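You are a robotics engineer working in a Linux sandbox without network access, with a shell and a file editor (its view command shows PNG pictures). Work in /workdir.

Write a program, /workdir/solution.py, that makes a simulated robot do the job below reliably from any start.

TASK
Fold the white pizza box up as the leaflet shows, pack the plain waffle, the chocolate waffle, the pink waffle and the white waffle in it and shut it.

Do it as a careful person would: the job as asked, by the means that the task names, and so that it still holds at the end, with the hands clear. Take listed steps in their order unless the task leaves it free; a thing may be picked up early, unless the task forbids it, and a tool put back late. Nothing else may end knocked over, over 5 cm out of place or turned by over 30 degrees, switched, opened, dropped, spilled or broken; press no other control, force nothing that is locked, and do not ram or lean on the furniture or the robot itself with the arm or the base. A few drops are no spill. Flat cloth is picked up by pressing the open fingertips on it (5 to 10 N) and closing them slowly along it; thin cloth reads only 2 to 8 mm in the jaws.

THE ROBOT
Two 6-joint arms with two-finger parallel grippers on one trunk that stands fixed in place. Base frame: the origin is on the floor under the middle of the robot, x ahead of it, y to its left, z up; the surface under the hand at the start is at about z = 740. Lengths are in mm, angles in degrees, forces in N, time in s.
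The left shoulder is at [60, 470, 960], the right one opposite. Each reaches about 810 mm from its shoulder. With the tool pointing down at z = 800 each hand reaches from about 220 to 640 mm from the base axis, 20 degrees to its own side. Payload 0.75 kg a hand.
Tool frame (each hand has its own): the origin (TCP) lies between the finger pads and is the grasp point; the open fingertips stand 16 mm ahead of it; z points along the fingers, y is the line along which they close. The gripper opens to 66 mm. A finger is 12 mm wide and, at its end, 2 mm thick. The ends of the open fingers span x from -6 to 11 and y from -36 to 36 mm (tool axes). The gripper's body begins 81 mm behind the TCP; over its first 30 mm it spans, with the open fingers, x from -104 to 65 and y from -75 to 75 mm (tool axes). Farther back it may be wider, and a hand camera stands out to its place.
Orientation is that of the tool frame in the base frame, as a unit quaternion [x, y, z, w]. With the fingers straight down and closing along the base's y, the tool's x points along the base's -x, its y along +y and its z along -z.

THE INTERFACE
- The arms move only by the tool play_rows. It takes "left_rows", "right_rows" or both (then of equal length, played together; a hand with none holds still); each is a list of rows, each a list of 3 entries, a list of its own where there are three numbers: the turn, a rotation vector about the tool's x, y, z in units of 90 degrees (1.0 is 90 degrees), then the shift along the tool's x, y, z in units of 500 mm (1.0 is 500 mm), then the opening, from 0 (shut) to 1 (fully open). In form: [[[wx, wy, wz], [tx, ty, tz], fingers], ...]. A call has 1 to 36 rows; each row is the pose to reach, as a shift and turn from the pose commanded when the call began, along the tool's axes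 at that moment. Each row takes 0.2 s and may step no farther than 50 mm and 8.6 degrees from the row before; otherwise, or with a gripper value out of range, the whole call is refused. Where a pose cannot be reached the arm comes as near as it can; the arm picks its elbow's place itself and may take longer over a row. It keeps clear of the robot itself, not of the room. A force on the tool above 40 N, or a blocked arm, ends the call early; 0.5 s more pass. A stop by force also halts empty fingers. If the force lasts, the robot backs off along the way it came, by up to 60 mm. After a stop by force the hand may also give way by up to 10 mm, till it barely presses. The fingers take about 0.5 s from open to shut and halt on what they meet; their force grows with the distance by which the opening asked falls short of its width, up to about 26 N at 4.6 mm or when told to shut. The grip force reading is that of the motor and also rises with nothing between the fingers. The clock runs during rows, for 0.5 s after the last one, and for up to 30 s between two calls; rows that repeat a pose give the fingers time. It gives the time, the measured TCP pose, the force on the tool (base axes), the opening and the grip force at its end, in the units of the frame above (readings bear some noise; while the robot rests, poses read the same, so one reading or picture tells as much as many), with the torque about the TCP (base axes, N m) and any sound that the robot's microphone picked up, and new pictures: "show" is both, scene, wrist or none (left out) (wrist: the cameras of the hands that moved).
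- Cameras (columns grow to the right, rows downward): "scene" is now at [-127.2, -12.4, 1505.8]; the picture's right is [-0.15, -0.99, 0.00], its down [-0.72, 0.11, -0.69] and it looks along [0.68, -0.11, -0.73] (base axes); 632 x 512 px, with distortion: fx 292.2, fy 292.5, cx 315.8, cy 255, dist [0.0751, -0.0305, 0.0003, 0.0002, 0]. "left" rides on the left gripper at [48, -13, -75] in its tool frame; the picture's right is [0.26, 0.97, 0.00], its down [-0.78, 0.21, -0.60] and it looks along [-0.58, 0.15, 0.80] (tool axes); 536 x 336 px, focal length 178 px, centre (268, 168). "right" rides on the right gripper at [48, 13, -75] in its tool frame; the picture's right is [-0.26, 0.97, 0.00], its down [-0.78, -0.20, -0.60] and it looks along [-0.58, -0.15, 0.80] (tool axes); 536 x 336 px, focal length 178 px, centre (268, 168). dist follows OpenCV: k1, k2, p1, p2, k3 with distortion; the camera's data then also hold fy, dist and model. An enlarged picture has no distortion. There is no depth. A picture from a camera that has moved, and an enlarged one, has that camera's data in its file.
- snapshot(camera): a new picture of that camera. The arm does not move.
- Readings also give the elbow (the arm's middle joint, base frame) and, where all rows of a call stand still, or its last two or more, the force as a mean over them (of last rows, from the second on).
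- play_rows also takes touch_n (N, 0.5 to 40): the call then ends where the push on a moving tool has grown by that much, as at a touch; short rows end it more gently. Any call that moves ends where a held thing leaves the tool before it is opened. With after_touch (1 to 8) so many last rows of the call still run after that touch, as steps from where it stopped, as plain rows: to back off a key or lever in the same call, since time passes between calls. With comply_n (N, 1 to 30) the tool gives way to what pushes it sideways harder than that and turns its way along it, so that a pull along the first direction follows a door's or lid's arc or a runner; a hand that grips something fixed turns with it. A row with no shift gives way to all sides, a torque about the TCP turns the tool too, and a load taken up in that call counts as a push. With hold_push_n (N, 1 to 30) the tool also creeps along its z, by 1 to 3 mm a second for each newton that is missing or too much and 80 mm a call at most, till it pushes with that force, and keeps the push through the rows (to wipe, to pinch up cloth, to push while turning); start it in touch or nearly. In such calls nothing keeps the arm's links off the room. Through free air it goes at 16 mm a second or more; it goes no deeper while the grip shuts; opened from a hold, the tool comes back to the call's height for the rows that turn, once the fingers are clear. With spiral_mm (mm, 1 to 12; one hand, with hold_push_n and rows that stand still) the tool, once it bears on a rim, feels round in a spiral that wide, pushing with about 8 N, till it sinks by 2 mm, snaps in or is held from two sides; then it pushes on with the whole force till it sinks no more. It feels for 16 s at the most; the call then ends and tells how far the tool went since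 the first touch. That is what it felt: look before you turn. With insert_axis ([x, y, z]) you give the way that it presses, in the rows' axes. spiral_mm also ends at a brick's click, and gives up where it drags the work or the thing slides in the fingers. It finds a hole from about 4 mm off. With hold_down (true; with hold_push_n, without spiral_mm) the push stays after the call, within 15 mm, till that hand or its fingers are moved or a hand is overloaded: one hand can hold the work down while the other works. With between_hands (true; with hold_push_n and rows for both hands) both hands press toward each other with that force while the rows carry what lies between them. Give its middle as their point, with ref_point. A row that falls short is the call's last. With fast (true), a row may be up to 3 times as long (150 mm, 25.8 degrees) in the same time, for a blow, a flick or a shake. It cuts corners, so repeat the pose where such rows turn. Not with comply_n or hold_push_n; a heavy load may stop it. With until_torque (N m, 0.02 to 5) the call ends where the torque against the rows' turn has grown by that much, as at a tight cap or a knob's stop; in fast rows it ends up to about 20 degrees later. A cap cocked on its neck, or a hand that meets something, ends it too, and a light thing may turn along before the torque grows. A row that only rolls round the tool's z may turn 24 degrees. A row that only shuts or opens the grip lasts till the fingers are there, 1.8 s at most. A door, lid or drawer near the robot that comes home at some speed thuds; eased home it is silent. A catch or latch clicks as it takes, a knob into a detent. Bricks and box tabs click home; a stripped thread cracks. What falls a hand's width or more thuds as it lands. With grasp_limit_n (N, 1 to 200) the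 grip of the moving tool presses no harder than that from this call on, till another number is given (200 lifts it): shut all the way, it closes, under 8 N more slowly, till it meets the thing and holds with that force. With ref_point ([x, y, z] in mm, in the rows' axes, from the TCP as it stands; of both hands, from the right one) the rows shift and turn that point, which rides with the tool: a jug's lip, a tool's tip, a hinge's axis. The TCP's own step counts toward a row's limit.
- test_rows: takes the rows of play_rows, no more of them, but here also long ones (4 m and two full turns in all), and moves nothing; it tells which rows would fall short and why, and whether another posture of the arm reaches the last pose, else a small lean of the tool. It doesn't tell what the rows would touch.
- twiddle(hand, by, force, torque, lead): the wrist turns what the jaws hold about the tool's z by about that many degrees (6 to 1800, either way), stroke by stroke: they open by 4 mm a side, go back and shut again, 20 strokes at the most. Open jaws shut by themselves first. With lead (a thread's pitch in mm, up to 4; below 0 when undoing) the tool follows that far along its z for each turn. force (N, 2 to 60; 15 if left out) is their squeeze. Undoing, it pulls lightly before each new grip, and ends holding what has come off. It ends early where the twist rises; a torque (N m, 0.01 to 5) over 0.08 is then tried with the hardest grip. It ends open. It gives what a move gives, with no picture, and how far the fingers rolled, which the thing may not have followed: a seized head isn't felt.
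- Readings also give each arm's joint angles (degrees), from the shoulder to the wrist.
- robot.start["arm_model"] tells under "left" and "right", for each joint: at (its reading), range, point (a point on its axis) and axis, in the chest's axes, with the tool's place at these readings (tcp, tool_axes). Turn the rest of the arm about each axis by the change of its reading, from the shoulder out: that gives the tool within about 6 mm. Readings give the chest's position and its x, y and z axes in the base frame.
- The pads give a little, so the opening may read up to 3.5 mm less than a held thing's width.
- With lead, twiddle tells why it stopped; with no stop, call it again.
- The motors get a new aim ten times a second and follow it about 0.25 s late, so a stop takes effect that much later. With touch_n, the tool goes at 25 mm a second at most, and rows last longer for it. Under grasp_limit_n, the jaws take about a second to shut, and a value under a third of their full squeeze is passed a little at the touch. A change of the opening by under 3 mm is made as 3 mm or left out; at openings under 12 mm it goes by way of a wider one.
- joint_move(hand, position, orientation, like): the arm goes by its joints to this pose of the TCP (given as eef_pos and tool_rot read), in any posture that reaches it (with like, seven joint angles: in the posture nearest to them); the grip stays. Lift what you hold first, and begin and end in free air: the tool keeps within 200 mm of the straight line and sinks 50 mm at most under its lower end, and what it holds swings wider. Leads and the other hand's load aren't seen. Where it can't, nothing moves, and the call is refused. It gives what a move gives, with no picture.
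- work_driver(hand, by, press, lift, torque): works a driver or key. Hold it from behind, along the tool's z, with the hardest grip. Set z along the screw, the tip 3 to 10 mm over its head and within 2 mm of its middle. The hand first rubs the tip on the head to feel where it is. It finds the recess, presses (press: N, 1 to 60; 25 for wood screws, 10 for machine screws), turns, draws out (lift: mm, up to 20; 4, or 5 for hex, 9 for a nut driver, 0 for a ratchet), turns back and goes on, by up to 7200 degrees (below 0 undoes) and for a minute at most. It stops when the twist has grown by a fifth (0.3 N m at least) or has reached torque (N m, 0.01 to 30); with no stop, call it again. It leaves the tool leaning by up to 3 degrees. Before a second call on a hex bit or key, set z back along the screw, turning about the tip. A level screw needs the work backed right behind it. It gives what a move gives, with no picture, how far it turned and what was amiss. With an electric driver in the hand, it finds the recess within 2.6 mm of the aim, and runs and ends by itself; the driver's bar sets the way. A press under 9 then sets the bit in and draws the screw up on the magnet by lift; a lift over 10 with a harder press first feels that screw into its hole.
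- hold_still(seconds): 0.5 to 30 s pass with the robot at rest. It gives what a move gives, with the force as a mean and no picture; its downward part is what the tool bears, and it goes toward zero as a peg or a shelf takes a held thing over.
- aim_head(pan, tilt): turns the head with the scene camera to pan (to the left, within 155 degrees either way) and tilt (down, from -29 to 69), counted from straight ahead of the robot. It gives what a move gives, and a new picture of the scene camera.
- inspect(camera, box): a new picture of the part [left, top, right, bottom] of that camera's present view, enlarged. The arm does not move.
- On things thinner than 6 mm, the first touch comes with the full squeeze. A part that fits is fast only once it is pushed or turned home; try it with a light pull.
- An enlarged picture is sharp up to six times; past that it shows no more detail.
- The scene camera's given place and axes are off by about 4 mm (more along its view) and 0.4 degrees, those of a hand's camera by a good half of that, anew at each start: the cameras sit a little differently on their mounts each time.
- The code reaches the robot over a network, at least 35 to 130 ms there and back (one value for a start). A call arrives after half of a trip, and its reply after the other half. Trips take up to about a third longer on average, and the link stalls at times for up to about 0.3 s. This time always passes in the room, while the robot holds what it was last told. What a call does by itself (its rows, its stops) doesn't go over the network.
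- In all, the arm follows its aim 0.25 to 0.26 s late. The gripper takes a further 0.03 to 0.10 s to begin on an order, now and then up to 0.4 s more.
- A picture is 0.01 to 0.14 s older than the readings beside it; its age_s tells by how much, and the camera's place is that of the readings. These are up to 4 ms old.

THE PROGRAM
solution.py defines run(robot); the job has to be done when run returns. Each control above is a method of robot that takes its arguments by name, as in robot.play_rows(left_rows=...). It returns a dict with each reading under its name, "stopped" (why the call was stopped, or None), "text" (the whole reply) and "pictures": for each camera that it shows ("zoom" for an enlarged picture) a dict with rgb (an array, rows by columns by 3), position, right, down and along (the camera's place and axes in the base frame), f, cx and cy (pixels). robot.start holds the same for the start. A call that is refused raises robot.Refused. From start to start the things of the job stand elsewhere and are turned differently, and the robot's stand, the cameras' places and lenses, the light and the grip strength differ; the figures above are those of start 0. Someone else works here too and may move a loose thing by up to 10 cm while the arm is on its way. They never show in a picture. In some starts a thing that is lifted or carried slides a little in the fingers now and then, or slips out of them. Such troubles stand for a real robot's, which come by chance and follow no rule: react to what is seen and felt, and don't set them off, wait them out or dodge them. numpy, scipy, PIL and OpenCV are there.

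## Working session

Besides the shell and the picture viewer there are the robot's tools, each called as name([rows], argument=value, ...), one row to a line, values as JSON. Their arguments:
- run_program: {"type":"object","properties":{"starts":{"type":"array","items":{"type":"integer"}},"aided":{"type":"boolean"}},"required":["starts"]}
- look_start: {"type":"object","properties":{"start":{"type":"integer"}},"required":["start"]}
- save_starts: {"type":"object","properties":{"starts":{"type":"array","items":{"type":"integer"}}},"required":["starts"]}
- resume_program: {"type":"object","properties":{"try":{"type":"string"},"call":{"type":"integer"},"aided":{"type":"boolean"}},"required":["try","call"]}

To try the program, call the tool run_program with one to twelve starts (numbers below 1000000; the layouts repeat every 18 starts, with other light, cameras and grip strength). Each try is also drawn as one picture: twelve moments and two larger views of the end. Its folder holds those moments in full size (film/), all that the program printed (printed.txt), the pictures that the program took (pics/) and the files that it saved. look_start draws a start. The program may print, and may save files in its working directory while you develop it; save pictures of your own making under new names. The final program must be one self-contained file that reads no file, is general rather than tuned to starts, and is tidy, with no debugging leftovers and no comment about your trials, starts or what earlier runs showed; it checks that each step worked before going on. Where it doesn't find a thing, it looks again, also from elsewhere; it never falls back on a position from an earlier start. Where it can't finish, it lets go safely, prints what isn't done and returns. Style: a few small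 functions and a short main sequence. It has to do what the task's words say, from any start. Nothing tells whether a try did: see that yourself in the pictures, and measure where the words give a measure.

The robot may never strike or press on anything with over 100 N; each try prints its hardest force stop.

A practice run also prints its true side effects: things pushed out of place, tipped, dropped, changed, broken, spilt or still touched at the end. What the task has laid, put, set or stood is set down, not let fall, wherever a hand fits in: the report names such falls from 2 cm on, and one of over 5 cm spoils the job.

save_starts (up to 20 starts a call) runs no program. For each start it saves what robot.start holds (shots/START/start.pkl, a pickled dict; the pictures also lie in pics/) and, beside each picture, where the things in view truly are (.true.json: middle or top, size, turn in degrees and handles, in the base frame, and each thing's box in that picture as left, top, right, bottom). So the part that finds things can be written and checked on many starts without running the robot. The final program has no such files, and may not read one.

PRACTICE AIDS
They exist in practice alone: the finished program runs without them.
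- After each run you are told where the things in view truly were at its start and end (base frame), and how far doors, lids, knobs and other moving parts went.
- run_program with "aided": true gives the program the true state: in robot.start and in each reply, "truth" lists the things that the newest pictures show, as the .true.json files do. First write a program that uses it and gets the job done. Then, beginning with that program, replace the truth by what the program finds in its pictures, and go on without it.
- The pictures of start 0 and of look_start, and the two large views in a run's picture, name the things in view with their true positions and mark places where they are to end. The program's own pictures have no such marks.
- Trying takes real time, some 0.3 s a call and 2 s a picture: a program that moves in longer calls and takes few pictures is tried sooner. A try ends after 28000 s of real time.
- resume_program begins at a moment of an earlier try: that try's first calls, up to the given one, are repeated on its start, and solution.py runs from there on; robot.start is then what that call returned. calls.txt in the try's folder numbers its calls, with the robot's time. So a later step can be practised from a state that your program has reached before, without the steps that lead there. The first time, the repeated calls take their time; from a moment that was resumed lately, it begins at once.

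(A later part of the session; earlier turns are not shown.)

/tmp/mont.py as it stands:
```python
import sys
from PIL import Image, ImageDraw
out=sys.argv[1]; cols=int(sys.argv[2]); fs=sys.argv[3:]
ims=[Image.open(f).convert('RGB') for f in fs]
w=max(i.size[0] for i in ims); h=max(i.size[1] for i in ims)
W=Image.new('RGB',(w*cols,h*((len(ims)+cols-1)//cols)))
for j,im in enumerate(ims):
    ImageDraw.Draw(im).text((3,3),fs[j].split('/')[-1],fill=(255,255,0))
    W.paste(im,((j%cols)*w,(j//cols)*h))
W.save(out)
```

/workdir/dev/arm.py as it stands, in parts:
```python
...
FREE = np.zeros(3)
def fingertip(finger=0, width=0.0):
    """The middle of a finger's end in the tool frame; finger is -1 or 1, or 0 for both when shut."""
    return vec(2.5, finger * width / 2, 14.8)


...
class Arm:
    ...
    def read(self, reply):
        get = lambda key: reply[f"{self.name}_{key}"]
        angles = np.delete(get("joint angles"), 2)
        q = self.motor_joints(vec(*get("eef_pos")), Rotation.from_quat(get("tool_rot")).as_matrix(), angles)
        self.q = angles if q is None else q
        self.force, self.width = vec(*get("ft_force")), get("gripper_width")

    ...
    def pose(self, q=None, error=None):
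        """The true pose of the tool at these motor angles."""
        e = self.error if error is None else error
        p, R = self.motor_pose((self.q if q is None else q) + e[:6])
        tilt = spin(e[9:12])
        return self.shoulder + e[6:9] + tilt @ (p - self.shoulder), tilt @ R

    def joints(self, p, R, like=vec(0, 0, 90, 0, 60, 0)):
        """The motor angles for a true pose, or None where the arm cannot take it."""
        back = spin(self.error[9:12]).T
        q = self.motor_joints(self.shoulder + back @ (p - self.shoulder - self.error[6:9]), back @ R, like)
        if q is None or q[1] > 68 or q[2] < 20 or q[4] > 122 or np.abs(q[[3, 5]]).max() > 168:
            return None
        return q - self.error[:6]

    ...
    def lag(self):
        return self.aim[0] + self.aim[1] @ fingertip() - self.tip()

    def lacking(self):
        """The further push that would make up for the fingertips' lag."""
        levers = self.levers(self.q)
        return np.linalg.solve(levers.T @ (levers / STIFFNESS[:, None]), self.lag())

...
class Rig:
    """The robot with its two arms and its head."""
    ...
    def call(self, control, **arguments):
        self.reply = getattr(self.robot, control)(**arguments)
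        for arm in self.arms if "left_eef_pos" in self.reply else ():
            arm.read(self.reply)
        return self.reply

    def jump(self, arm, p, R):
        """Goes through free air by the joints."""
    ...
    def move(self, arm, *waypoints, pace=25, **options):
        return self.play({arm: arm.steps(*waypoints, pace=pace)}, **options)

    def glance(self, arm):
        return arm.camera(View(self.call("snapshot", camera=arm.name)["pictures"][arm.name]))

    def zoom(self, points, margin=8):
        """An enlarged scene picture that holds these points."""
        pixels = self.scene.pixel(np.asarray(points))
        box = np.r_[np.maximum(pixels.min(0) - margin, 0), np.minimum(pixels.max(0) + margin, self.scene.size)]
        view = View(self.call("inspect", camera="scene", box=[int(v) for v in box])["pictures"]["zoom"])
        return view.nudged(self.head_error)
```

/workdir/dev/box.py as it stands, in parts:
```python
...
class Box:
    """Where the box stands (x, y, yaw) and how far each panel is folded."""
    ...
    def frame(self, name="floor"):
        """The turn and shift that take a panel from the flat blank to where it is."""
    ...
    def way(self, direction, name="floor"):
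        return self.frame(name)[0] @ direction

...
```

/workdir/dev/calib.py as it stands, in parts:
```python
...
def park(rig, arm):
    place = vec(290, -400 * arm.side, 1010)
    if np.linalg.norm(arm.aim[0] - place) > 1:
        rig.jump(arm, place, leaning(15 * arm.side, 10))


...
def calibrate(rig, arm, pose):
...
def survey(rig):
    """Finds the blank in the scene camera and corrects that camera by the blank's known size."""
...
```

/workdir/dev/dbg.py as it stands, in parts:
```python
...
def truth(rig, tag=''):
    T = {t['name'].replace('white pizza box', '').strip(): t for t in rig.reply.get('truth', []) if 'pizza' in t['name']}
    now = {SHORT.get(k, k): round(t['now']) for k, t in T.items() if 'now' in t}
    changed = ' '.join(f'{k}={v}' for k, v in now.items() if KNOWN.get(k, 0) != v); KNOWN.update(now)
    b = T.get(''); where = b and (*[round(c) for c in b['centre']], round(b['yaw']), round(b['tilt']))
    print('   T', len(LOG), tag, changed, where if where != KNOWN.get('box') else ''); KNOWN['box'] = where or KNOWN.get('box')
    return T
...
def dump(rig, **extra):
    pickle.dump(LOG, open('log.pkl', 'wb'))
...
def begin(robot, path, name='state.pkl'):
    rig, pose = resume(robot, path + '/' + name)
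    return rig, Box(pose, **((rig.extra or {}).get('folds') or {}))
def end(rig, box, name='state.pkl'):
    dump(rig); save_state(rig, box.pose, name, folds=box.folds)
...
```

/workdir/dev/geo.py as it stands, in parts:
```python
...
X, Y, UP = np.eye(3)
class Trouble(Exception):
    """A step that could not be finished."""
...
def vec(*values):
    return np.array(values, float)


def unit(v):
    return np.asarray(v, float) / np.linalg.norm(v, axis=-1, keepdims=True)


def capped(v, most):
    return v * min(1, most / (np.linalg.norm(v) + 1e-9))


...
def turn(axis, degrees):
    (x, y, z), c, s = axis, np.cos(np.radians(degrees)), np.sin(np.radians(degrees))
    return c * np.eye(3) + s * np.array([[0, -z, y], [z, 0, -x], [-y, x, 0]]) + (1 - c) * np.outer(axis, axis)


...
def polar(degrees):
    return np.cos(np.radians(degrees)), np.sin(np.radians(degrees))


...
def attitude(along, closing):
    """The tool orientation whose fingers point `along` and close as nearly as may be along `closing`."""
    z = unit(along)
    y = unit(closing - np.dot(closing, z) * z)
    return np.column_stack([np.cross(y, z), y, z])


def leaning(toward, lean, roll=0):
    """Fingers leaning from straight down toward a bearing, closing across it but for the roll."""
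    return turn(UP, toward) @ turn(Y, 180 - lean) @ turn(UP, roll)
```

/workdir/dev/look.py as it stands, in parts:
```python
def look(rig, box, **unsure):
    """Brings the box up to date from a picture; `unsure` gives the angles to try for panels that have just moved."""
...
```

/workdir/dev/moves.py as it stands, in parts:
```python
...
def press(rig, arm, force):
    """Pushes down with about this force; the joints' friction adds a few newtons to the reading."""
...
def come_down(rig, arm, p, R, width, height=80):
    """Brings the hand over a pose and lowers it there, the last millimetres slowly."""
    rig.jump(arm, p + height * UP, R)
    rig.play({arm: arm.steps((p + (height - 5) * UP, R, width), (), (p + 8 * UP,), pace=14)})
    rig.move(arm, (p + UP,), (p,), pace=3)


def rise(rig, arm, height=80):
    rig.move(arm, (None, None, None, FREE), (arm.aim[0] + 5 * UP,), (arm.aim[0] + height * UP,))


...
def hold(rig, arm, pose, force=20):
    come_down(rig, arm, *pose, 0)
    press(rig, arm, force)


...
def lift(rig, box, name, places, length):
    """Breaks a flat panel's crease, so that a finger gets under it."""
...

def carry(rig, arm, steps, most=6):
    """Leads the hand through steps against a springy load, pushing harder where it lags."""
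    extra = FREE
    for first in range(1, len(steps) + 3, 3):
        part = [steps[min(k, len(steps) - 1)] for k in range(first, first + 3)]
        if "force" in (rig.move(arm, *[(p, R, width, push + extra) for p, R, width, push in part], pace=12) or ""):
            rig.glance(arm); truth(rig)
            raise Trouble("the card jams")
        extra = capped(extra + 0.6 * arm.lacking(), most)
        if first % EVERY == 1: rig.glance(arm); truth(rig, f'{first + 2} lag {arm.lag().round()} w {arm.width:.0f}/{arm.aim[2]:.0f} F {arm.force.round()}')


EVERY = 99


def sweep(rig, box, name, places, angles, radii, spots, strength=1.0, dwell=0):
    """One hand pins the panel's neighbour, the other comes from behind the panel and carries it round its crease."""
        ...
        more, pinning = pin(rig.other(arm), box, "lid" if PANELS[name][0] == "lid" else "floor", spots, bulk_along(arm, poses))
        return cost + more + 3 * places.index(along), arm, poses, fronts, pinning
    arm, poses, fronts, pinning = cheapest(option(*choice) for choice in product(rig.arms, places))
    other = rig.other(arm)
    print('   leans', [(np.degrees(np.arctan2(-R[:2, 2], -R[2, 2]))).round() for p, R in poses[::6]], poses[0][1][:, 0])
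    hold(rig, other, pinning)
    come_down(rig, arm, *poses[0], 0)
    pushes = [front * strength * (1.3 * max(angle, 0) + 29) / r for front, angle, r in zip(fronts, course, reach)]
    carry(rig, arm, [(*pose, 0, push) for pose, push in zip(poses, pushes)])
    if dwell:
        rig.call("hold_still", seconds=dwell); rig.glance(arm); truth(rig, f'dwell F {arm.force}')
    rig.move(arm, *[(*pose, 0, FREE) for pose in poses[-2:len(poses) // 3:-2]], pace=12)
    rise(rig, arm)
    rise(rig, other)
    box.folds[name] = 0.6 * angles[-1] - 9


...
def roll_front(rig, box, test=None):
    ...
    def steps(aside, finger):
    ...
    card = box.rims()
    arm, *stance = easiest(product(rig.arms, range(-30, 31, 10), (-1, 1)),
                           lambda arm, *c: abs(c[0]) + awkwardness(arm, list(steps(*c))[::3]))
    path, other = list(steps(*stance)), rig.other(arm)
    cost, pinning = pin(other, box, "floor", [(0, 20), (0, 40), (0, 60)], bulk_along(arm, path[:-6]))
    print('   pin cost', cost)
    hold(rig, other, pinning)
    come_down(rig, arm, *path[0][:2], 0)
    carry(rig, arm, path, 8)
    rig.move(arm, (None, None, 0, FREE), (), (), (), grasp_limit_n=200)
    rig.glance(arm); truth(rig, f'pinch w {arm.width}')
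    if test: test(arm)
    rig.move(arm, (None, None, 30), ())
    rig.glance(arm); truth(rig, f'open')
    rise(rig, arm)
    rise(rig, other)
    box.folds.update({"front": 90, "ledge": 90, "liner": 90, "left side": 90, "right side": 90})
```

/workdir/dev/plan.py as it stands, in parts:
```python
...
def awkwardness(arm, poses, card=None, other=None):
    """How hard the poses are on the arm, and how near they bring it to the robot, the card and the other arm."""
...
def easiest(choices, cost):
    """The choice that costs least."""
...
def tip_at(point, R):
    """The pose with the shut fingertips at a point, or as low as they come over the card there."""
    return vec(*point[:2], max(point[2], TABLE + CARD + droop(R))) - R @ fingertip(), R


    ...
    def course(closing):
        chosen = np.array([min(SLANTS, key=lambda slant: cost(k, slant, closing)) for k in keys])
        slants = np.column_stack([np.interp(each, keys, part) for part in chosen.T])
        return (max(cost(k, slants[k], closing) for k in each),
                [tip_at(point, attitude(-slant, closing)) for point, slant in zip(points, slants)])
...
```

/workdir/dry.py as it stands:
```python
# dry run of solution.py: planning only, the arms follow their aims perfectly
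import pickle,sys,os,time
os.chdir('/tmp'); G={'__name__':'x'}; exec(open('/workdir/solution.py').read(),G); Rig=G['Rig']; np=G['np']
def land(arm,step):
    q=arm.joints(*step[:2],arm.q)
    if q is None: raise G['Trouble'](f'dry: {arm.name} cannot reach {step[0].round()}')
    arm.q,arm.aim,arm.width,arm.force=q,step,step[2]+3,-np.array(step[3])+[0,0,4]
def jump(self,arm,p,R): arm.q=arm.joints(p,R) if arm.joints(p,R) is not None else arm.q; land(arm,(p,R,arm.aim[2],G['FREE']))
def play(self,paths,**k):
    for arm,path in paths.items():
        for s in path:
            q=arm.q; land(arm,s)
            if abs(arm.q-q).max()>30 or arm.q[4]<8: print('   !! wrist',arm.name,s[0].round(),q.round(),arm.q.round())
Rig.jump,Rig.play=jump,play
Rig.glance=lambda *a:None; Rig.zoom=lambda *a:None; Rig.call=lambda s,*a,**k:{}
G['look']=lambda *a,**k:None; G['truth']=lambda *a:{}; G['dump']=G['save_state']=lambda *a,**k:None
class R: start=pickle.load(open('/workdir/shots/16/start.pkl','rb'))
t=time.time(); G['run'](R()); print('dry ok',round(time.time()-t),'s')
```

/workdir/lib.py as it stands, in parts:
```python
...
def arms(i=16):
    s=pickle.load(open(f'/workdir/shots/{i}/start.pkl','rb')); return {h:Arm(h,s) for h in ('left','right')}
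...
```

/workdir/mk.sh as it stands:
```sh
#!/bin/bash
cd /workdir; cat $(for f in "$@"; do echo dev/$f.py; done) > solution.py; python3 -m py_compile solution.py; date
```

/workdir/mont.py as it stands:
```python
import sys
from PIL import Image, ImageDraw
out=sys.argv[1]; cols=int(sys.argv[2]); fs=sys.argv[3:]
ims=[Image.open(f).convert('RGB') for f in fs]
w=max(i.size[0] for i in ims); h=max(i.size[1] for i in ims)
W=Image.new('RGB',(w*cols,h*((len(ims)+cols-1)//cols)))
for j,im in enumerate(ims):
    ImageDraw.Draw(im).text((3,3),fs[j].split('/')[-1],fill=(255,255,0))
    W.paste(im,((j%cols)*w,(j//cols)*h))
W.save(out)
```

View /tmp/a.png

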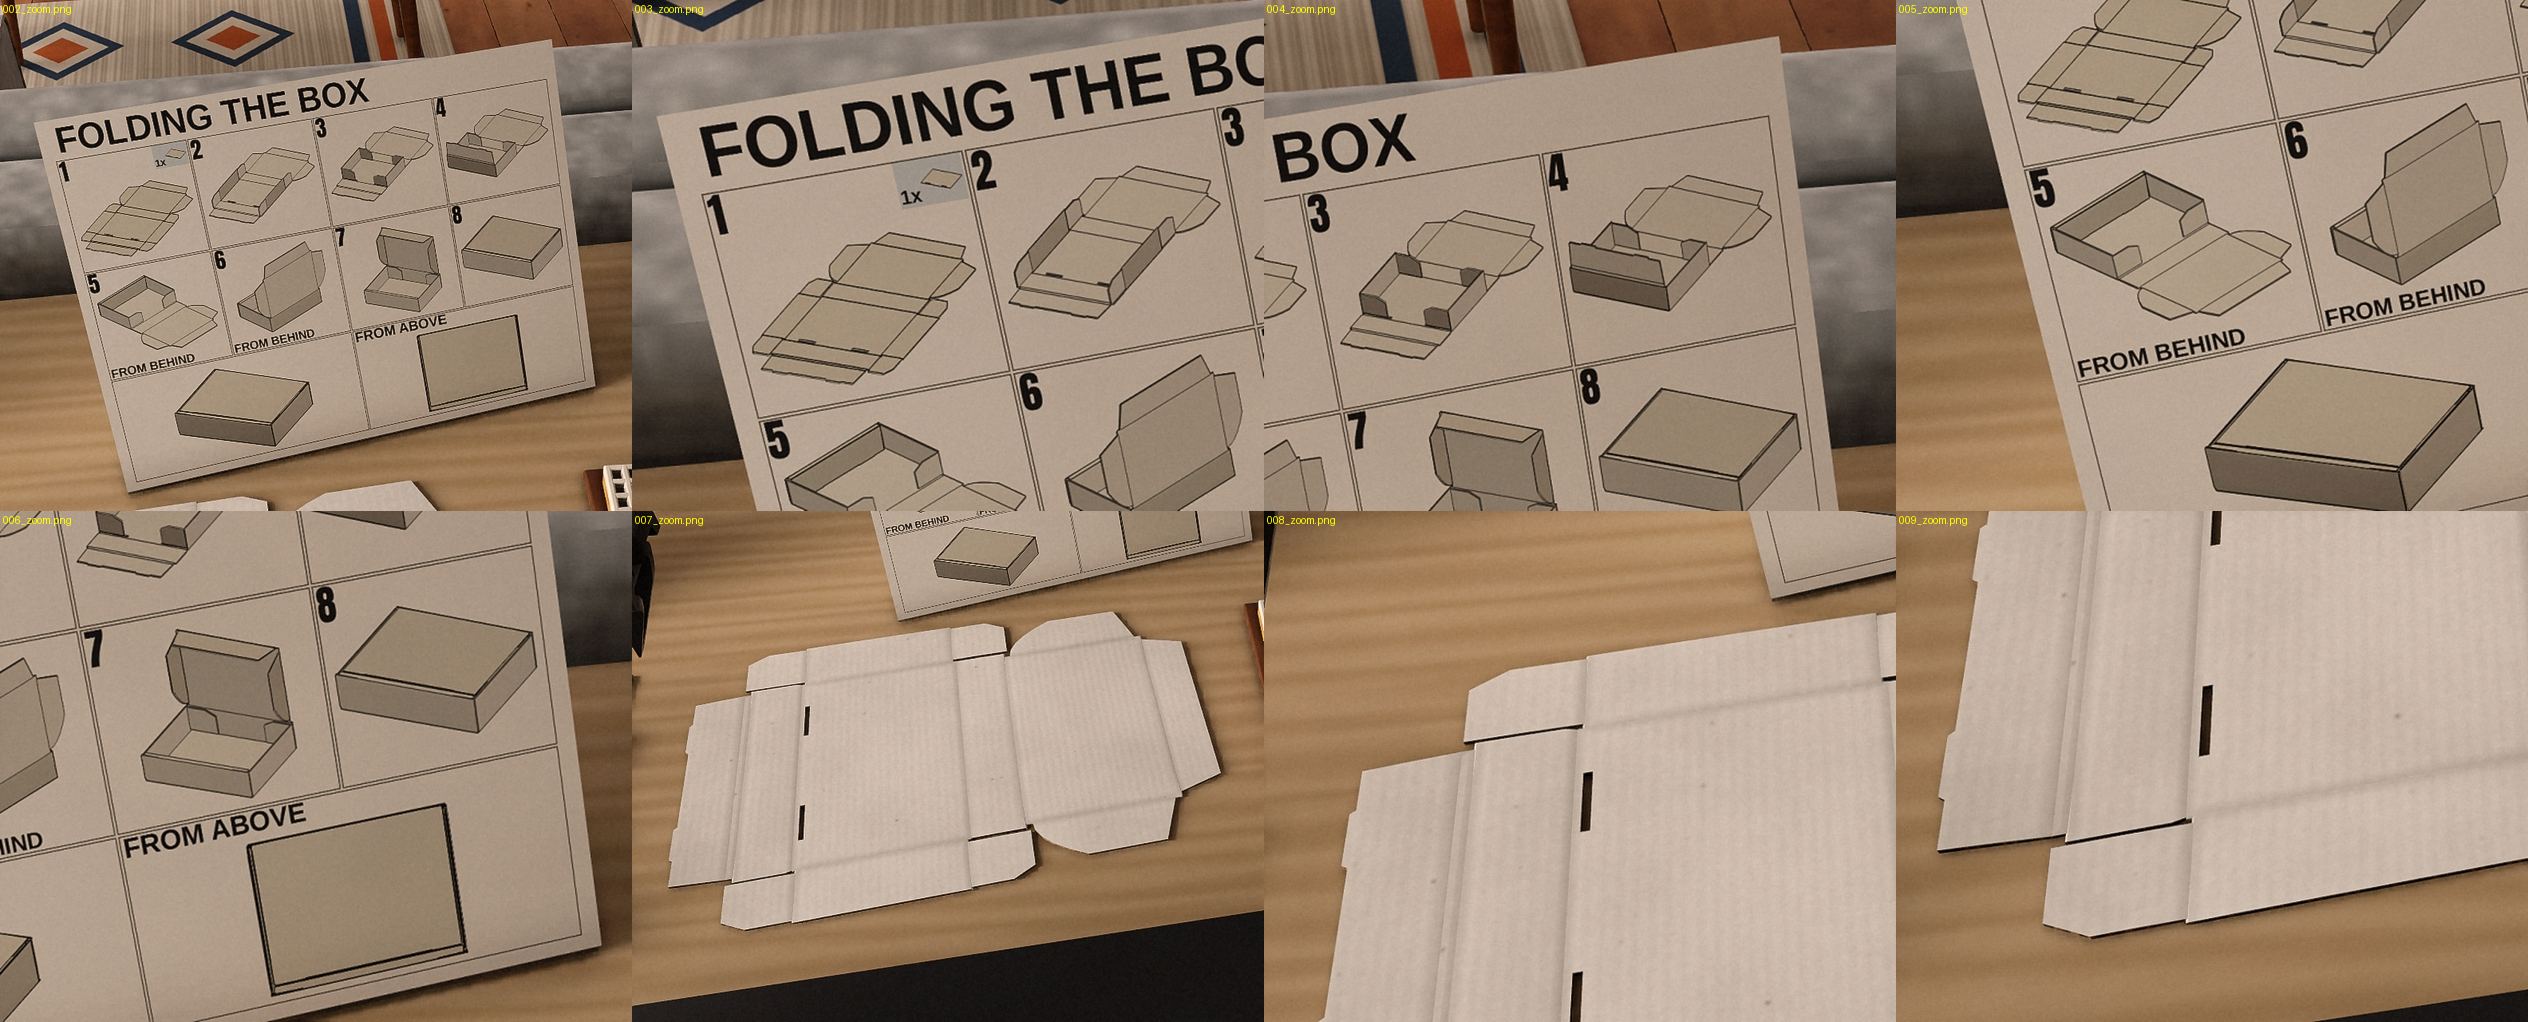

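```bash
cd /workdir && python3 - <<'E'
import re
s=open('dev/moves.py').read()
a=s.index('def carry('); b=s.index('EVERY = 99')
s=s[:a]+'''def carry(rig, paths, most=6):
    """Leads the hands through steps against a springy load, pushing harder where they lag."""
    extra = dict.fromkeys(paths, FREE)
    for first in range(1, max(map(len, paths.values())) + 3, 3):
        part = {arm: [path[min(k, len(path) - 1)] for k in range(first, first + 3)] for arm, path in paths.items()}
        if "force" in (rig.play({arm: arm.steps(*[(p, R, width, push + extra[arm]) for p, R, width, push in part[arm]], pace=12)
                                 for arm in paths}) or ""):
            raise Trouble("the card jams")
        for arm in paths:
            extra[arm] = capped(extra[arm] + 0.6 * arm.lacking(), most)
        WATCH(rig, first + 2, paths)


WATCH = lambda *a: None
'''+s[b+len('EVERY = 99\n'):]
s=s.replace("carry(rig, arm, [(*pose, 0, push) for pose, push in zip(poses, pushes)])","carry(rig, {arm: [(*pose, 0, push) for pose, push in zip(poses, pushes)]})").replace("carry(rig, arm, path, 8)","carry(rig, {arm: path}, 8)")
open('dev/moves.py','w').write(s)
E
cat > dev/lid.py <<'E'


# ---------------------------------------------------------------- raising and shutting the lid

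def course_of(table):
    """A table whose first column counts steps, filled in step by step."""
    table = np.array(table, float)
    return np.column_stack([np.interp(np.arange(table[-1, 0] + 1), table[:, 0], part) for part in table.T[1:]])


# steps; back wall, lid; the fingertip's distance from the lid's crease; the lean of the hand
RAISE = course_of([(0, 14, 8, 118, 46), (2, 25, 14, 118, 46), (6, 42, 24, 118, 46), (9, 60, 24, 90, 46), (13, 88, 20, 70, 46)])
LOWER = course_of([(0, 26, 0, 118, 46), (3, 44, 24, 118, 46), (6, 58, 26, 85, 46), (9, 72, 28, 60, 46), (12, 89, 35, 62, 46),
                   (17, 90, 65, 62, 46)])
# steps; lid, flap; the lean of the hand; its opening
TUCK = course_of([(0, 64, 45, 35, 38), (3, 66, 76, 35, 38), (9, 69, 108, 35, 38), (12, 73, 114, 35, 37), (18, 79, 110, 35, 36),
                  (21, 80, 70, 22, 44), (24, 85, 42, 14, 49), (27, 91, 22, 10, 52)])


def hands_at(rig, box):
    """The arm on the side of the front wall, and the arm behind the lid."""
    return rig.arms if box.way(Y)[1] < 0 else rig.arms[::-1]


def from_behind(arm, box, course):
    """The poses in which shut fingertips push the back wall and the lid through a course."""
    def poses(aside, roll):
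        for back, lid, reach, lean in course:
            c, s = polar(max(back + lid, 60))
            point = Box(box.pose, back=back, lid=lid).point((0, 277.2, -1.5), "lid") - (147.9 - reach) * box.way(vec(0, c, s))
            yield tip_at(point, turn(box.way(Y), aside) @ leaning(box.pose[2] - 90, lean, roll))
    return list(poses(*easiest(product(range(-30, 31, 10), (-90, 90)), lambda *c: abs(c[0]) / 2 + awkwardness(arm, list(poses(*c))[::2]))))


def raise_lid(rig, box):
    """One hand tips the tray by its front wall, so that the other gets under the lid and swings it up."""
    holder, arm = hands_at(rig, box)
    grip = lambda aside, finger: (box.point((0, -76, 40)), turn(box.way(Y), aside) @ attitude(-UP, finger * box.way(Y)))
    p, R = grip(*easiest(product(range(-30, 31, 10), (-1, 1)), lambda *c: abs(c[0]) + awkwardness(holder, [grip(*c)])))
    path = from_behind(arm, box, RAISE)
    come_down(rig, holder, p, R, 40)
    rig.move(holder, (None, None, 0), (), (), (), grasp_limit_n=200)
    come_down(rig, arm, path[0][0] + 50 * box.way(Y), path[0][1], 0)
    edge, tilt = box.point((0, -80.5, 0)), turn(box.way(X), 17)
    rig.move(holder, (edge + tilt @ (p - edge) + 2 * UP, tilt @ R), (), pace=3)
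    rig.move(arm, path[0], (), pace=12)
    rig.move(holder, (p, R, None, -4 * UP), (), pace=3)
    rig.move(arm, *path, pace=14)
    rig.move(arm, *path[:5:-1], (path[3][0] + 50 * box.way(Y),), pace=20)
    rig.move(holder, (None, None, 30, FREE), ())
    rise(rig, holder)
    look(rig, box, back=range(20, 70, 5), lid=range(0, 30, 4))


def shut_lid(rig, box):
    """One hand lowers the lid and then backs the box, while the other tucks the flap in behind the front wall."""
    front, rear = hands_at(rig, box)

    def tucking(aside, finger):
        for lid, flap, lean, width in TUCK:
            stage = Box(box.pose, back=88, lid=lid, flap=flap)
            R = turn(box.way(Y), aside) @ turn(box.way(X), lean) @ attitude(-UP, -finger * box.way(Y))
            push = stage.way(UP, "flap") * 0.13 * max(flap - 60, 0) * (lean == 35)
            yield stage.point((0, 302.2, -0.5), "flap") - R @ fingertip(finger, width), R, width, push
    stance = easiest(product(range(-30, 31, 10), (-1, 1)), lambda *c: abs(c[0]) + awkwardness(front, list(tucking(*c))[::3]))
    tuck, lower = list(tucking(*stance)), from_behind(rear, box, LOWER)
    hold(rig, front, tip_at(box.point((0, -78, 54.5)), tuck[0][1]), 5)
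    come_down(rig, rear, lower[0][0] + 50 * box.way(Y), lower[0][1], 0, 100)
    rig.move(rear, lower[0], pace=14)
    carry(rig, {rear: [(*pose, 0, FREE) for pose in lower]}, 4); SEE('lowered')
    rig.move(front, (None, None, None, FREE), (front.aim[0] + box.way(vec(0, -40, 25)),),
             (tuck[0][0] + box.way(vec(0, -30, 15)), None, tuck[0][2]), tuck[0], pace=15); SEE('at flap')
    carry(rig, {front: tuck[:4]}); SEE('taken')
    R = lower[-1][1]
    stop = tip_at(box.point((0, 83, 38)), R)[0]
    rig.move(rear, (tip_at(box.point((0, 45, 95)), R)[0], None, None, FREE), (stop + box.way(vec(0, 20, 35)),),
             (stop + 14 * box.way(Y),), (stop,), (), pace=10); SEE('stop')
    carry(rig, {front: tuck[3:], rear: [(stop, R, 0, -box.way(Y) * (push @ box.way(Y))) for *_, push in tuck[3:]]}); SEE('down')
    press(rig, front, 8); SEE('pressed')
    rig.move(rear, (stop + 25 * box.way(Y), None, None, FREE)); SEE('rear off')
    rise(rig, rear)
    rise(rig, front); SEE('off')
E
cat > dev/e27.py <<'E'


def tuck(rig, box, name, length, spots, angle):
    lift(rig, box, name, [0, 15, -15], length)
    sweep(rig, box, name, [0, 20, -20], (5, 48, 90, angle), (length + 2.5, length - 4.5, length - 7, length - 10), spots, dwell=2)
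    look(rig, box, **{name: range(20, 120, 4)})


def run(robot):
    global SEE, WATCH
    rig, box = begin(robot, '044_start16', 's0.pkl')
    def SEE(tag=''):
        rig.zoom(box.point([(-110, -100, 0), (110, 130, 0), (-110, 100, 130), (110, -100, 0)]), 0)
        local = lambda a: (box.frame()[0].T @ a.lag()).round()
        truth(rig, f'{tag} lag {local(rig.left)} {local(rig.right)} F {rig.left.force.round()} {rig.right.force.round()}')
    try:
        tuck(rig, box, 'flap', 41, [(0, 200), (0, 170), (30, 200)], 122)
        raise_lid(rig, box); end(rig, box, 's0.pkl')
        WATCH = lambda rig, k, paths: SEE(k)
        shut_lid(rig, box)
        rig.call('hold_still', seconds=10); SEE('later')
    finally:
        end(rig, box)
E
./mk.sh geo cam blank arm calib box look plan moves lid dbg e27 && sed -i "s/G\['truth'\]=lambda \*a:{}/G['truth']=lambda *a:{}; G['lift']=lambda *a:None/" dry.py && python3 dry.py
```

```text
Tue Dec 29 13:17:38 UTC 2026
   costs [999, 180, 999, 21, 21, 22]
   leans [array([  0., -11.]), array([  0., -11.]), array([  0., -11.])] [ 0.  -1.  -0.2]
   easiest 0 [0, -1]
   easiest 0 [0, 90]
   easiest 0 [0, 1]
   easiest 0 [0, 90]
dry ok 3 s
```

resume_program(try="044_start16", call=505, aided=true)

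```text
start 16: the program ran to its end; ended at 914 s after 120 calls; force stops 0; side effects: none; picture: runs/049_start16/film.png
truly, at the start (base frame, mm): white pizza box middle [408.0, 100.0, 741.0], turned 178.0 degrees; plain waffle middle [346.0, -306.0, 760.0], turned -92.0 degrees; white pizza box inside top [408.0, 98.0, 743.0], turned 178.0 degrees; chocolate waffle middle [430.0, -314.0, 760.0], turned -99.0 degrees; pink waffle middle [513.0, -322.0, 760.0], turned -93.0 degrees; white waffle middle [597.0, -330.0, 760.0], turned -97.0 degrees; power valve middle [350.0, -453.0, 792.0], turned -90.0 degrees; power valve middle [415.0, -453.0, 792.0], turned -90.0 degrees; power valve middle [480.0, -453.0, 792.0], turned -90.0 degrees; waffle board middle [472.0, -318.0, 745.0], turned -95.0 degrees; rectifier valve middle [415.0, -518.0, 792.0], turned -90.0 degrees; small valve middle [260.0, -445.0, 778.0], turned -90.0 degrees; white pizza box back wall middle [404.0, -4.0, 741.0], turned to -0.0 degrees (shut 90.0, open 0.0); white pizza box right back ear middle [273.0, 2.0, 741.0], turned to 0.0 degrees (shut 90.0, open 0.0); white pizza box right side middle [277.0, 105.0, 741.0], turned to 0.0 degrees (shut 90.0, open 0.0); small valve middle [350.0, -518.0, 778.0], turned -90.0 degrees
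truly, at the end (base frame, mm): white pizza box middle [363.0, 155.0, 742.0], turned -179.0 degrees; plain waffle middle [346.0, -306.0, 760.0], turned -92.0 degrees; white pizza box inside top [363.0, 154.0, 743.0], turned -179.0 degrees; chocolate waffle middle [430.0, -314.0, 760.0], turned -99.0 degrees; pink waffle middle [513.0, -322.0, 760.0], turned -93.0 degrees; white waffle middle [597.0, -330.0, 760.0], turned -97.0 degrees; white pizza box wall top middle [361.0, 231.0, 792.0], turned to 76.9 degrees (shut 90.0, open 0.0); white pizza box back wall middle [365.0, 76.0, 767.0], turned to 88.2 degrees (shut 90.0, open 0.0); white pizza box lid middle [363.0, 149.0, 788.0], turned to 94.2 degrees (shut 90.0, open 0.0); white pizza box inner wall middle [361.0, 228.0, 768.0], turned to 102.1 degrees (shut 90.0, open 0.0); white pizza box front wall middle [361.0, 235.0, 767.0], turned to 89.6 degrees (shut 90.0, open 0.0); white pizza box lid flap middle [361.0, 223.0, 765.0], turned to 85.6 degrees (shut 90.0, open 0.0); white pizza box left back ear middle [443.0, 82.0, 767.0], turned to 90.3 degrees (shut 90.0, open 0.0); white pizza box right back ear middle [286.0, 78.0, 767.0], turned to 89.5 degrees (shut 90.0, open 0.0); white pizza box right front ear middle [283.0, 229.0, 767.0], turned to 89.6 degrees (shut 90.0, open 0.0); white pizza box left lid wing middle [462.0, 154.0, 769.0], turned to 99.2 degrees (shut 90.0, open 0.0)
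truly, parts that move: white pizza box back wall turns from 90 (shut) to 0 (open) degrees: -0 at the start, -0.2 to 90.5 on the way, 88.2 at the end; white pizza box right back ear turns from 90 (shut) to 0 (open) degrees: 0 at the start, 0 to 90.9 on the way, 89.5 at the end; white pizza box right side turns from 90 (shut) to 0 (open) degrees: 0 at the start, 0 to 89.5 on the way, 89.4 at the end; white pizza box left side turns from 90 (shut) to 0 (open) degrees: 88.8 at the start, 88.8 to 89.6 on the way, 89.6 at the end; white pizza box left back ear turns from 90 (shut) to 0 (open) degrees: 85.3 at the start, 85.2 to 91.3 on the way, 90.3 at the end; white pizza box wall top turns from 90 (shut) to 0 (open) degrees: 79 at the start, 76.9 to 79.1 on the way, 76.9 at the end; white pizza box inner wall turns from 90 (shut) to 0 (open) degrees: 100 at the start, 100 to 102.1 on the way, 102.1 at the end; white pizza box front wall turns from 90 (shut) to 0 (open) degrees: 89.5 at the start, 89.5 to 90.5 on the way, 89.6 at the end
F [-1.  1.  1.] [-4. -5.  2.] bw=85 LBe=89 
   T 74 12 lag [-1.  5.  7.] [ 9. -6. -1.] F [-2.  3.  2.] [-4. -9.  3.] lid=24 bw=90 LBe=90 (375, 143, 749, -179, 5)
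   T 76 15 lag [-1.  6.  7.] [ 7. -4. -1.] F [-1.  4.  1.] [-4. -9.  2.] lid=48 (373, 146, 743, -180, 1)
   T 78 18 lag [-1.  6.  7.] [ 4. -2. -1.] F [-2.  2.  2.] [-3. -8.  3.] lid=60 (373, 147, 741, -180, 0)
   T 80 21 lag [-1.  5.  7.] [ 4. -1. -1.] F [-1.  3.  2.] [-1. -5.  4.]  
   T 81 lowered lag [-1.  5.  7.] [ 4. -1. -1.] F [-1.  3.  2.] [-1. -5.  4.]  
   T 83 at flap lag [-1.  1.  1.] [-3.  5. -3.] F [-5.  2.  1.] [-4. -5.  3.]  (367, 150, 741, -180, 0)
   T 85 3 lag [-2.  1.  1.] [-7.  6. -2.] F [-0.  0.  2.] [-4. -4.  2.] lid=64 flap=76 (365, 143, 741, -179, 0)
   T 87 6 lag [-1. -0.  1.] [-7.  6. -2.] F [-5.  3.  1.] [-2. -5.  2.] flap=77 
   T 88 taken lag [-1. -0.  1.] [-7.  6. -2.] F [-5.  3.  1.] [-2. -5.  2.]  
   T 90 stop lag [-1. -2.  0.] [-0. -1.  1.] F [-4.  2.  2.] [-4. -4.  2.] flap=74 lid=65 (365, 142, 741, -179, 0)
   T 92 3 lag [ 1. -0.  0.] [ 1.  0. -1.] F [-4.  5.  3.] [-4. -5.  2.] flap=93 lid=66 (366, 142, 741, -179, 0)
   T 94 6 lag [-1. -3. -2.] [ 1.  2. -2.] F [-3.  4.  4.] [-0. -4.  0.] flap=114 lid=63 (366, 145, 741, -179, 0)
   T 96 9 lag [ 1. -3. -2.] [ 0.  2. -3.] F [1. 2. 4.] [ 1. -3. -3.] flap=118 bw=89 lid=67 (367, 145, 741, -180, 0)
   T 98 12 lag [-1. -2. -1.] [-4.  3. -2.] F [1. 2. 3.] [5. 4. 0.] flap=119 bw=90 lid=71 (365, 145, 741, -179, 0)
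   T 100 15 lag [-1. -1. -0.] [-4.  3. -2.] F [1. 0. 4.] [-2. -5.  2.] flap=117 lid=75 
   T 102 18 lag [1. 5. 1.] [ 4. -8.  7.] F [-0.  0. -3.] [1. 1. 2.] flap=95 bw=89 lid=79 (367, 154, 741, -179, 0)
   T 104 21 lag [1. 3. 2.] [ 1. -1.  1.] F [-5.  3.  2.] [ 1.  1. -3.] flap=91 bw=87 lid=86 LBe=89 RBe=89 
   T 106 24 lag [1. 4. 1.] [ 1.  1. -1.] F [-3.  3.  2.] [ 4.  4. -4.] flap=88 lid=91 LBe=90 Lw=99 
   T 108 27 lag [-1.  1.  1.] [-0. -0. -0.] F [-3.  2.  2.] [ 1.  2. -2.]  (367, 153, 741, -179, 0)
   T 109 down lag [-1.  1.  1.] [-0. -0. -0.] F [-3.  2.  2.] [ 1.  2. -2.]  
   T 113 pressed lag [-5.  5.  8.] [-0. -0. -0.] F [-5.  3.  2.] [ 0.  2. -2.] flap=86 bw=89 lid=94 LBe=91 RBe=90 (363, 156, 741, -179, 0)
   T 115 rear off lag [-5.  5.  8.] [ 2. -1. -0.] F [-5.  3.  2.] [ 4.  4. -4.]  
   T 118 off lag [-1.  0. -0.] [ 0.  1. -2.] F [-0. -0. -4.] [ 1.  1. -5.] bw=88 LBe=90 (363, 155, 742, -179, 0)
   T 120 later lag [ 1. -1. -4.] [ 1.  2. -6.] F [ 1. -2. -3.] [ 1.  2. -2.]  
STATE state.pkl at call 625
```

```bash
cd /workdir && head -30 runs/049_start16/printed.txt | cut -c1-220; ls runs/049_start16/pics/*.png | wc -l; python3 mont.py /tmp/a.png 4 $(ls runs/049_start16/pics/*zoom.png | tail -17 | sed -n '1p;4p;6p;7p;9p;11p;14p;17p'); python3 -c "
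from PIL import Image
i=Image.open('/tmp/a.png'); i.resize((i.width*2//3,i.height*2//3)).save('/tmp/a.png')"
```

```text
   easiest 8 ['.', 15, 5, 1]
   light 1.8999999999999986 [-1.9 -4.5  9.6] [-0.6  4.   0.1]
   firm 3.799999999999997 [-3.  -5.5 25.6] [-0.2  3.5  0.5]
   lift flap w 3.700000000000003 True [-0.7 -5.4 27. ]
   T 12  flap=48 Rw=100 Lw=100 RBe=91 LBe=85 (372, 136, 742, 180, 0)
   LOOK 521 0.78 [377.5 140.9 180.3] front=90 ledge=85 liner=94 flap=18 rs=87 rfe=89 rbe=92 rw=97 ls=89 lfe=103 lbe=86 lw=100 | off [6.5 0.9 0.3] 
   costs [999, 182, 999, 21, 21, 22]
   leans [array([  0., -11.]), array([  0., -11.]), array([  0., -11.])] [ 0.  -1.  -0.2]
   T 33 dwell F [ 0.  -3.2 -0.7] flap=125 Ls=89 Rs=90 (370, 141, 742, -180, 0)
   LOOK 544 0.77 [376.4 141.9 180.4] front=90 ledge=88 liner=94 flap=71 rs=88 rfe=92 rbe=91 rw=97 ls=89 lfe=102 lbe=86 lw=100 | off [6.4 0.9 0.4] 
   easiest 0 [0, -1]
   easiest 0 [0, 90]
   LOOK 561 0.74 [377.4 144.8 181.2] front=90 ledge=90 liner=94 back=35 flap=73 rs=88 rfe=94 rbe=91 rw=99 ls=88 lfe=102 lbe=86 lw=99 | off [5.4 1.8 0.2] 
STATE s0.pkl at call 561
   easiest 0 [0, 1]
   easiest 0 [0, 90]
   T 68 3 lag [-3.  2.  7.] [ 1. -1.  1.] F [-2.  1.  1.] [-5. -4.  1.] top=77 fw=90 iw=102 flap=71 lid=3 RFe=90 Rs=89 (372, 143, 742, -179, 0)
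   T 70 6 lag [-3.  2.  7.] [ 1. -1.  0.] F [-2.  1.  1.] [-4. -6.  1.] lid=4 bw=72 (373, 143, 742, -179, 0)
   T 72 9 lag [-3.  2.  7.] [ 1. -1. -0.] F [-1.  1.  1.] [-4. -5.  2.] bw=85 LBe=89 
   T 74 12 lag [-1.  5.  7.] [ 9. -6. -1.] F [-2.  3.  2.] [-4. -9.  3.] lid=24 bw=90 LBe=90 (375, 143, 749, -179, 5)
   T 76 15 lag [-1.  6.  7.] [ 7. -4. -1.] F [-1.  4.  1.] [-4. -9.  2.] lid=48 (373, 146, 743, -180, 1)
   T 78 18 lag [-1.  6.  7.] [ 4. -2. -1.] F [-2.  2.  2.] [-3. -8.  3.] lid=60 (373, 147, 741, -180, 0)
   T 80 21 lag [-1.  5.  7.] [ 4. -1. -1.] F [-1.  3.  2.] [-1. -5.  4.]  
   T 81 lowered lag [-1.  5.  7.] [ 4. -1. -1.] F [-1.  3.  2.] [-1. -5.  4.]  
   T 83 at flap lag [-1.  1.  1.] [-3.  5. -3.] F [-5.  2.  1.] [-4. -5.  3.]  (367, 150, 741, -180, 0)
   T 85 3 lag [-2.  1.  1.] [-7.  6. -2.] F [-0.  0.  2.] [-4. -4.  2.] lid=64 flap=76 (365, 143, 741, -179, 0)
   T 87 6 lag [-1. -0.  1.] [-7.  6. -2.] F [-5.  3.  1.] [-2. -5.  2.] flap=77 
   T 88 taken lag [-1. -0.  1.] [-7.  6. -2.] F [-5.  3.  1.] [-2. -5.  2.]  
   T 90 stop lag [-1. -2.  0.] [-0. -1.  1.] F [-4.  2.  2.] [-4. -4.  2.] flap=74 lid=65 (365, 142, 741, -179, 0)
   T 92 3 lag [ 1. -0.  0.] [ 1.  0. -1.] F [-4.  5.  3.] [-4. -5.  2.] flap=93 lid=66 (366, 142, 741, -179, 0)
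33
```

View /tmp/a.png

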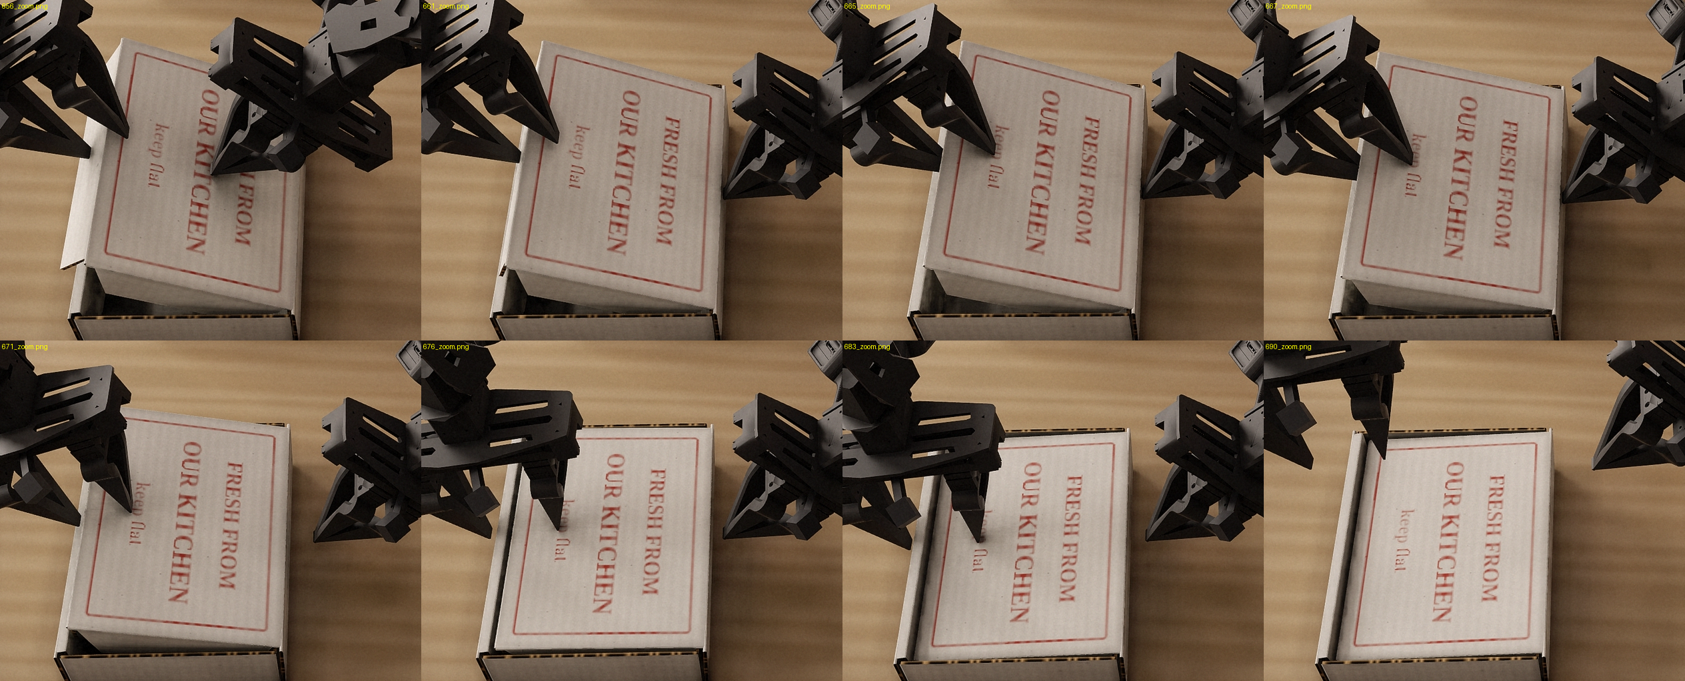

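```bash
cd /workdir && cat > dev/e28.py <<'E'


def run(robot):
    rig = Rig(robot)
    T = {t['name']: t for t in robot.start['truth']}
    try:
        for arm in rig.arms: park(rig, arm)
        pose = survey(rig)
        T.update({t['name']: t for t in rig.reply['truth']})
        b = T['white pizza box']; print('box', b['centre'], b['yaw'])
        for arm in rig.arms: print('cal', calibrate(rig, arm, pose), arm.error)
        box = Box(pose); look(rig, box)
        end(rig, box)
        W = [T[k + ' waffle'] for k in ('plain', 'chocolate', 'pink', 'white')]
        rig.zoom([vec(*w['centre']) + (a, b, 0) for w in W for a in (-70, 70) for b in (-70, 70)])
        arm = rig.right
        for w in W:
            rig.zoom([vec(*w['centre']) + (a, b, 0) for a in (-55, 55) for b in (-55, 55)])
        for w in W:
            c = vec(*w['centre']); across = turn(UP, w['yaw']) @ Y
            p = c + 85 * UP
            R = min((attitude(-UP, s * across) for s in (1, -1)), key=lambda R: -R[1, 0])
            while arm.joints(p, R) is None or arm.joints(p, R)[2] < 35: p[:2] += 10 * unit(arm.shoulder - p)[:2]
            rig.jump(arm, p, R); rig.call('hold_still', seconds=0.5); rig.glance(arm)
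        park(rig, arm)
    finally:
        dump(rig)
E
./mk.sh geo cam blank arm calib box look plan moves lid dbg e28
```

```text
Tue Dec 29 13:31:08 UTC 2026
```

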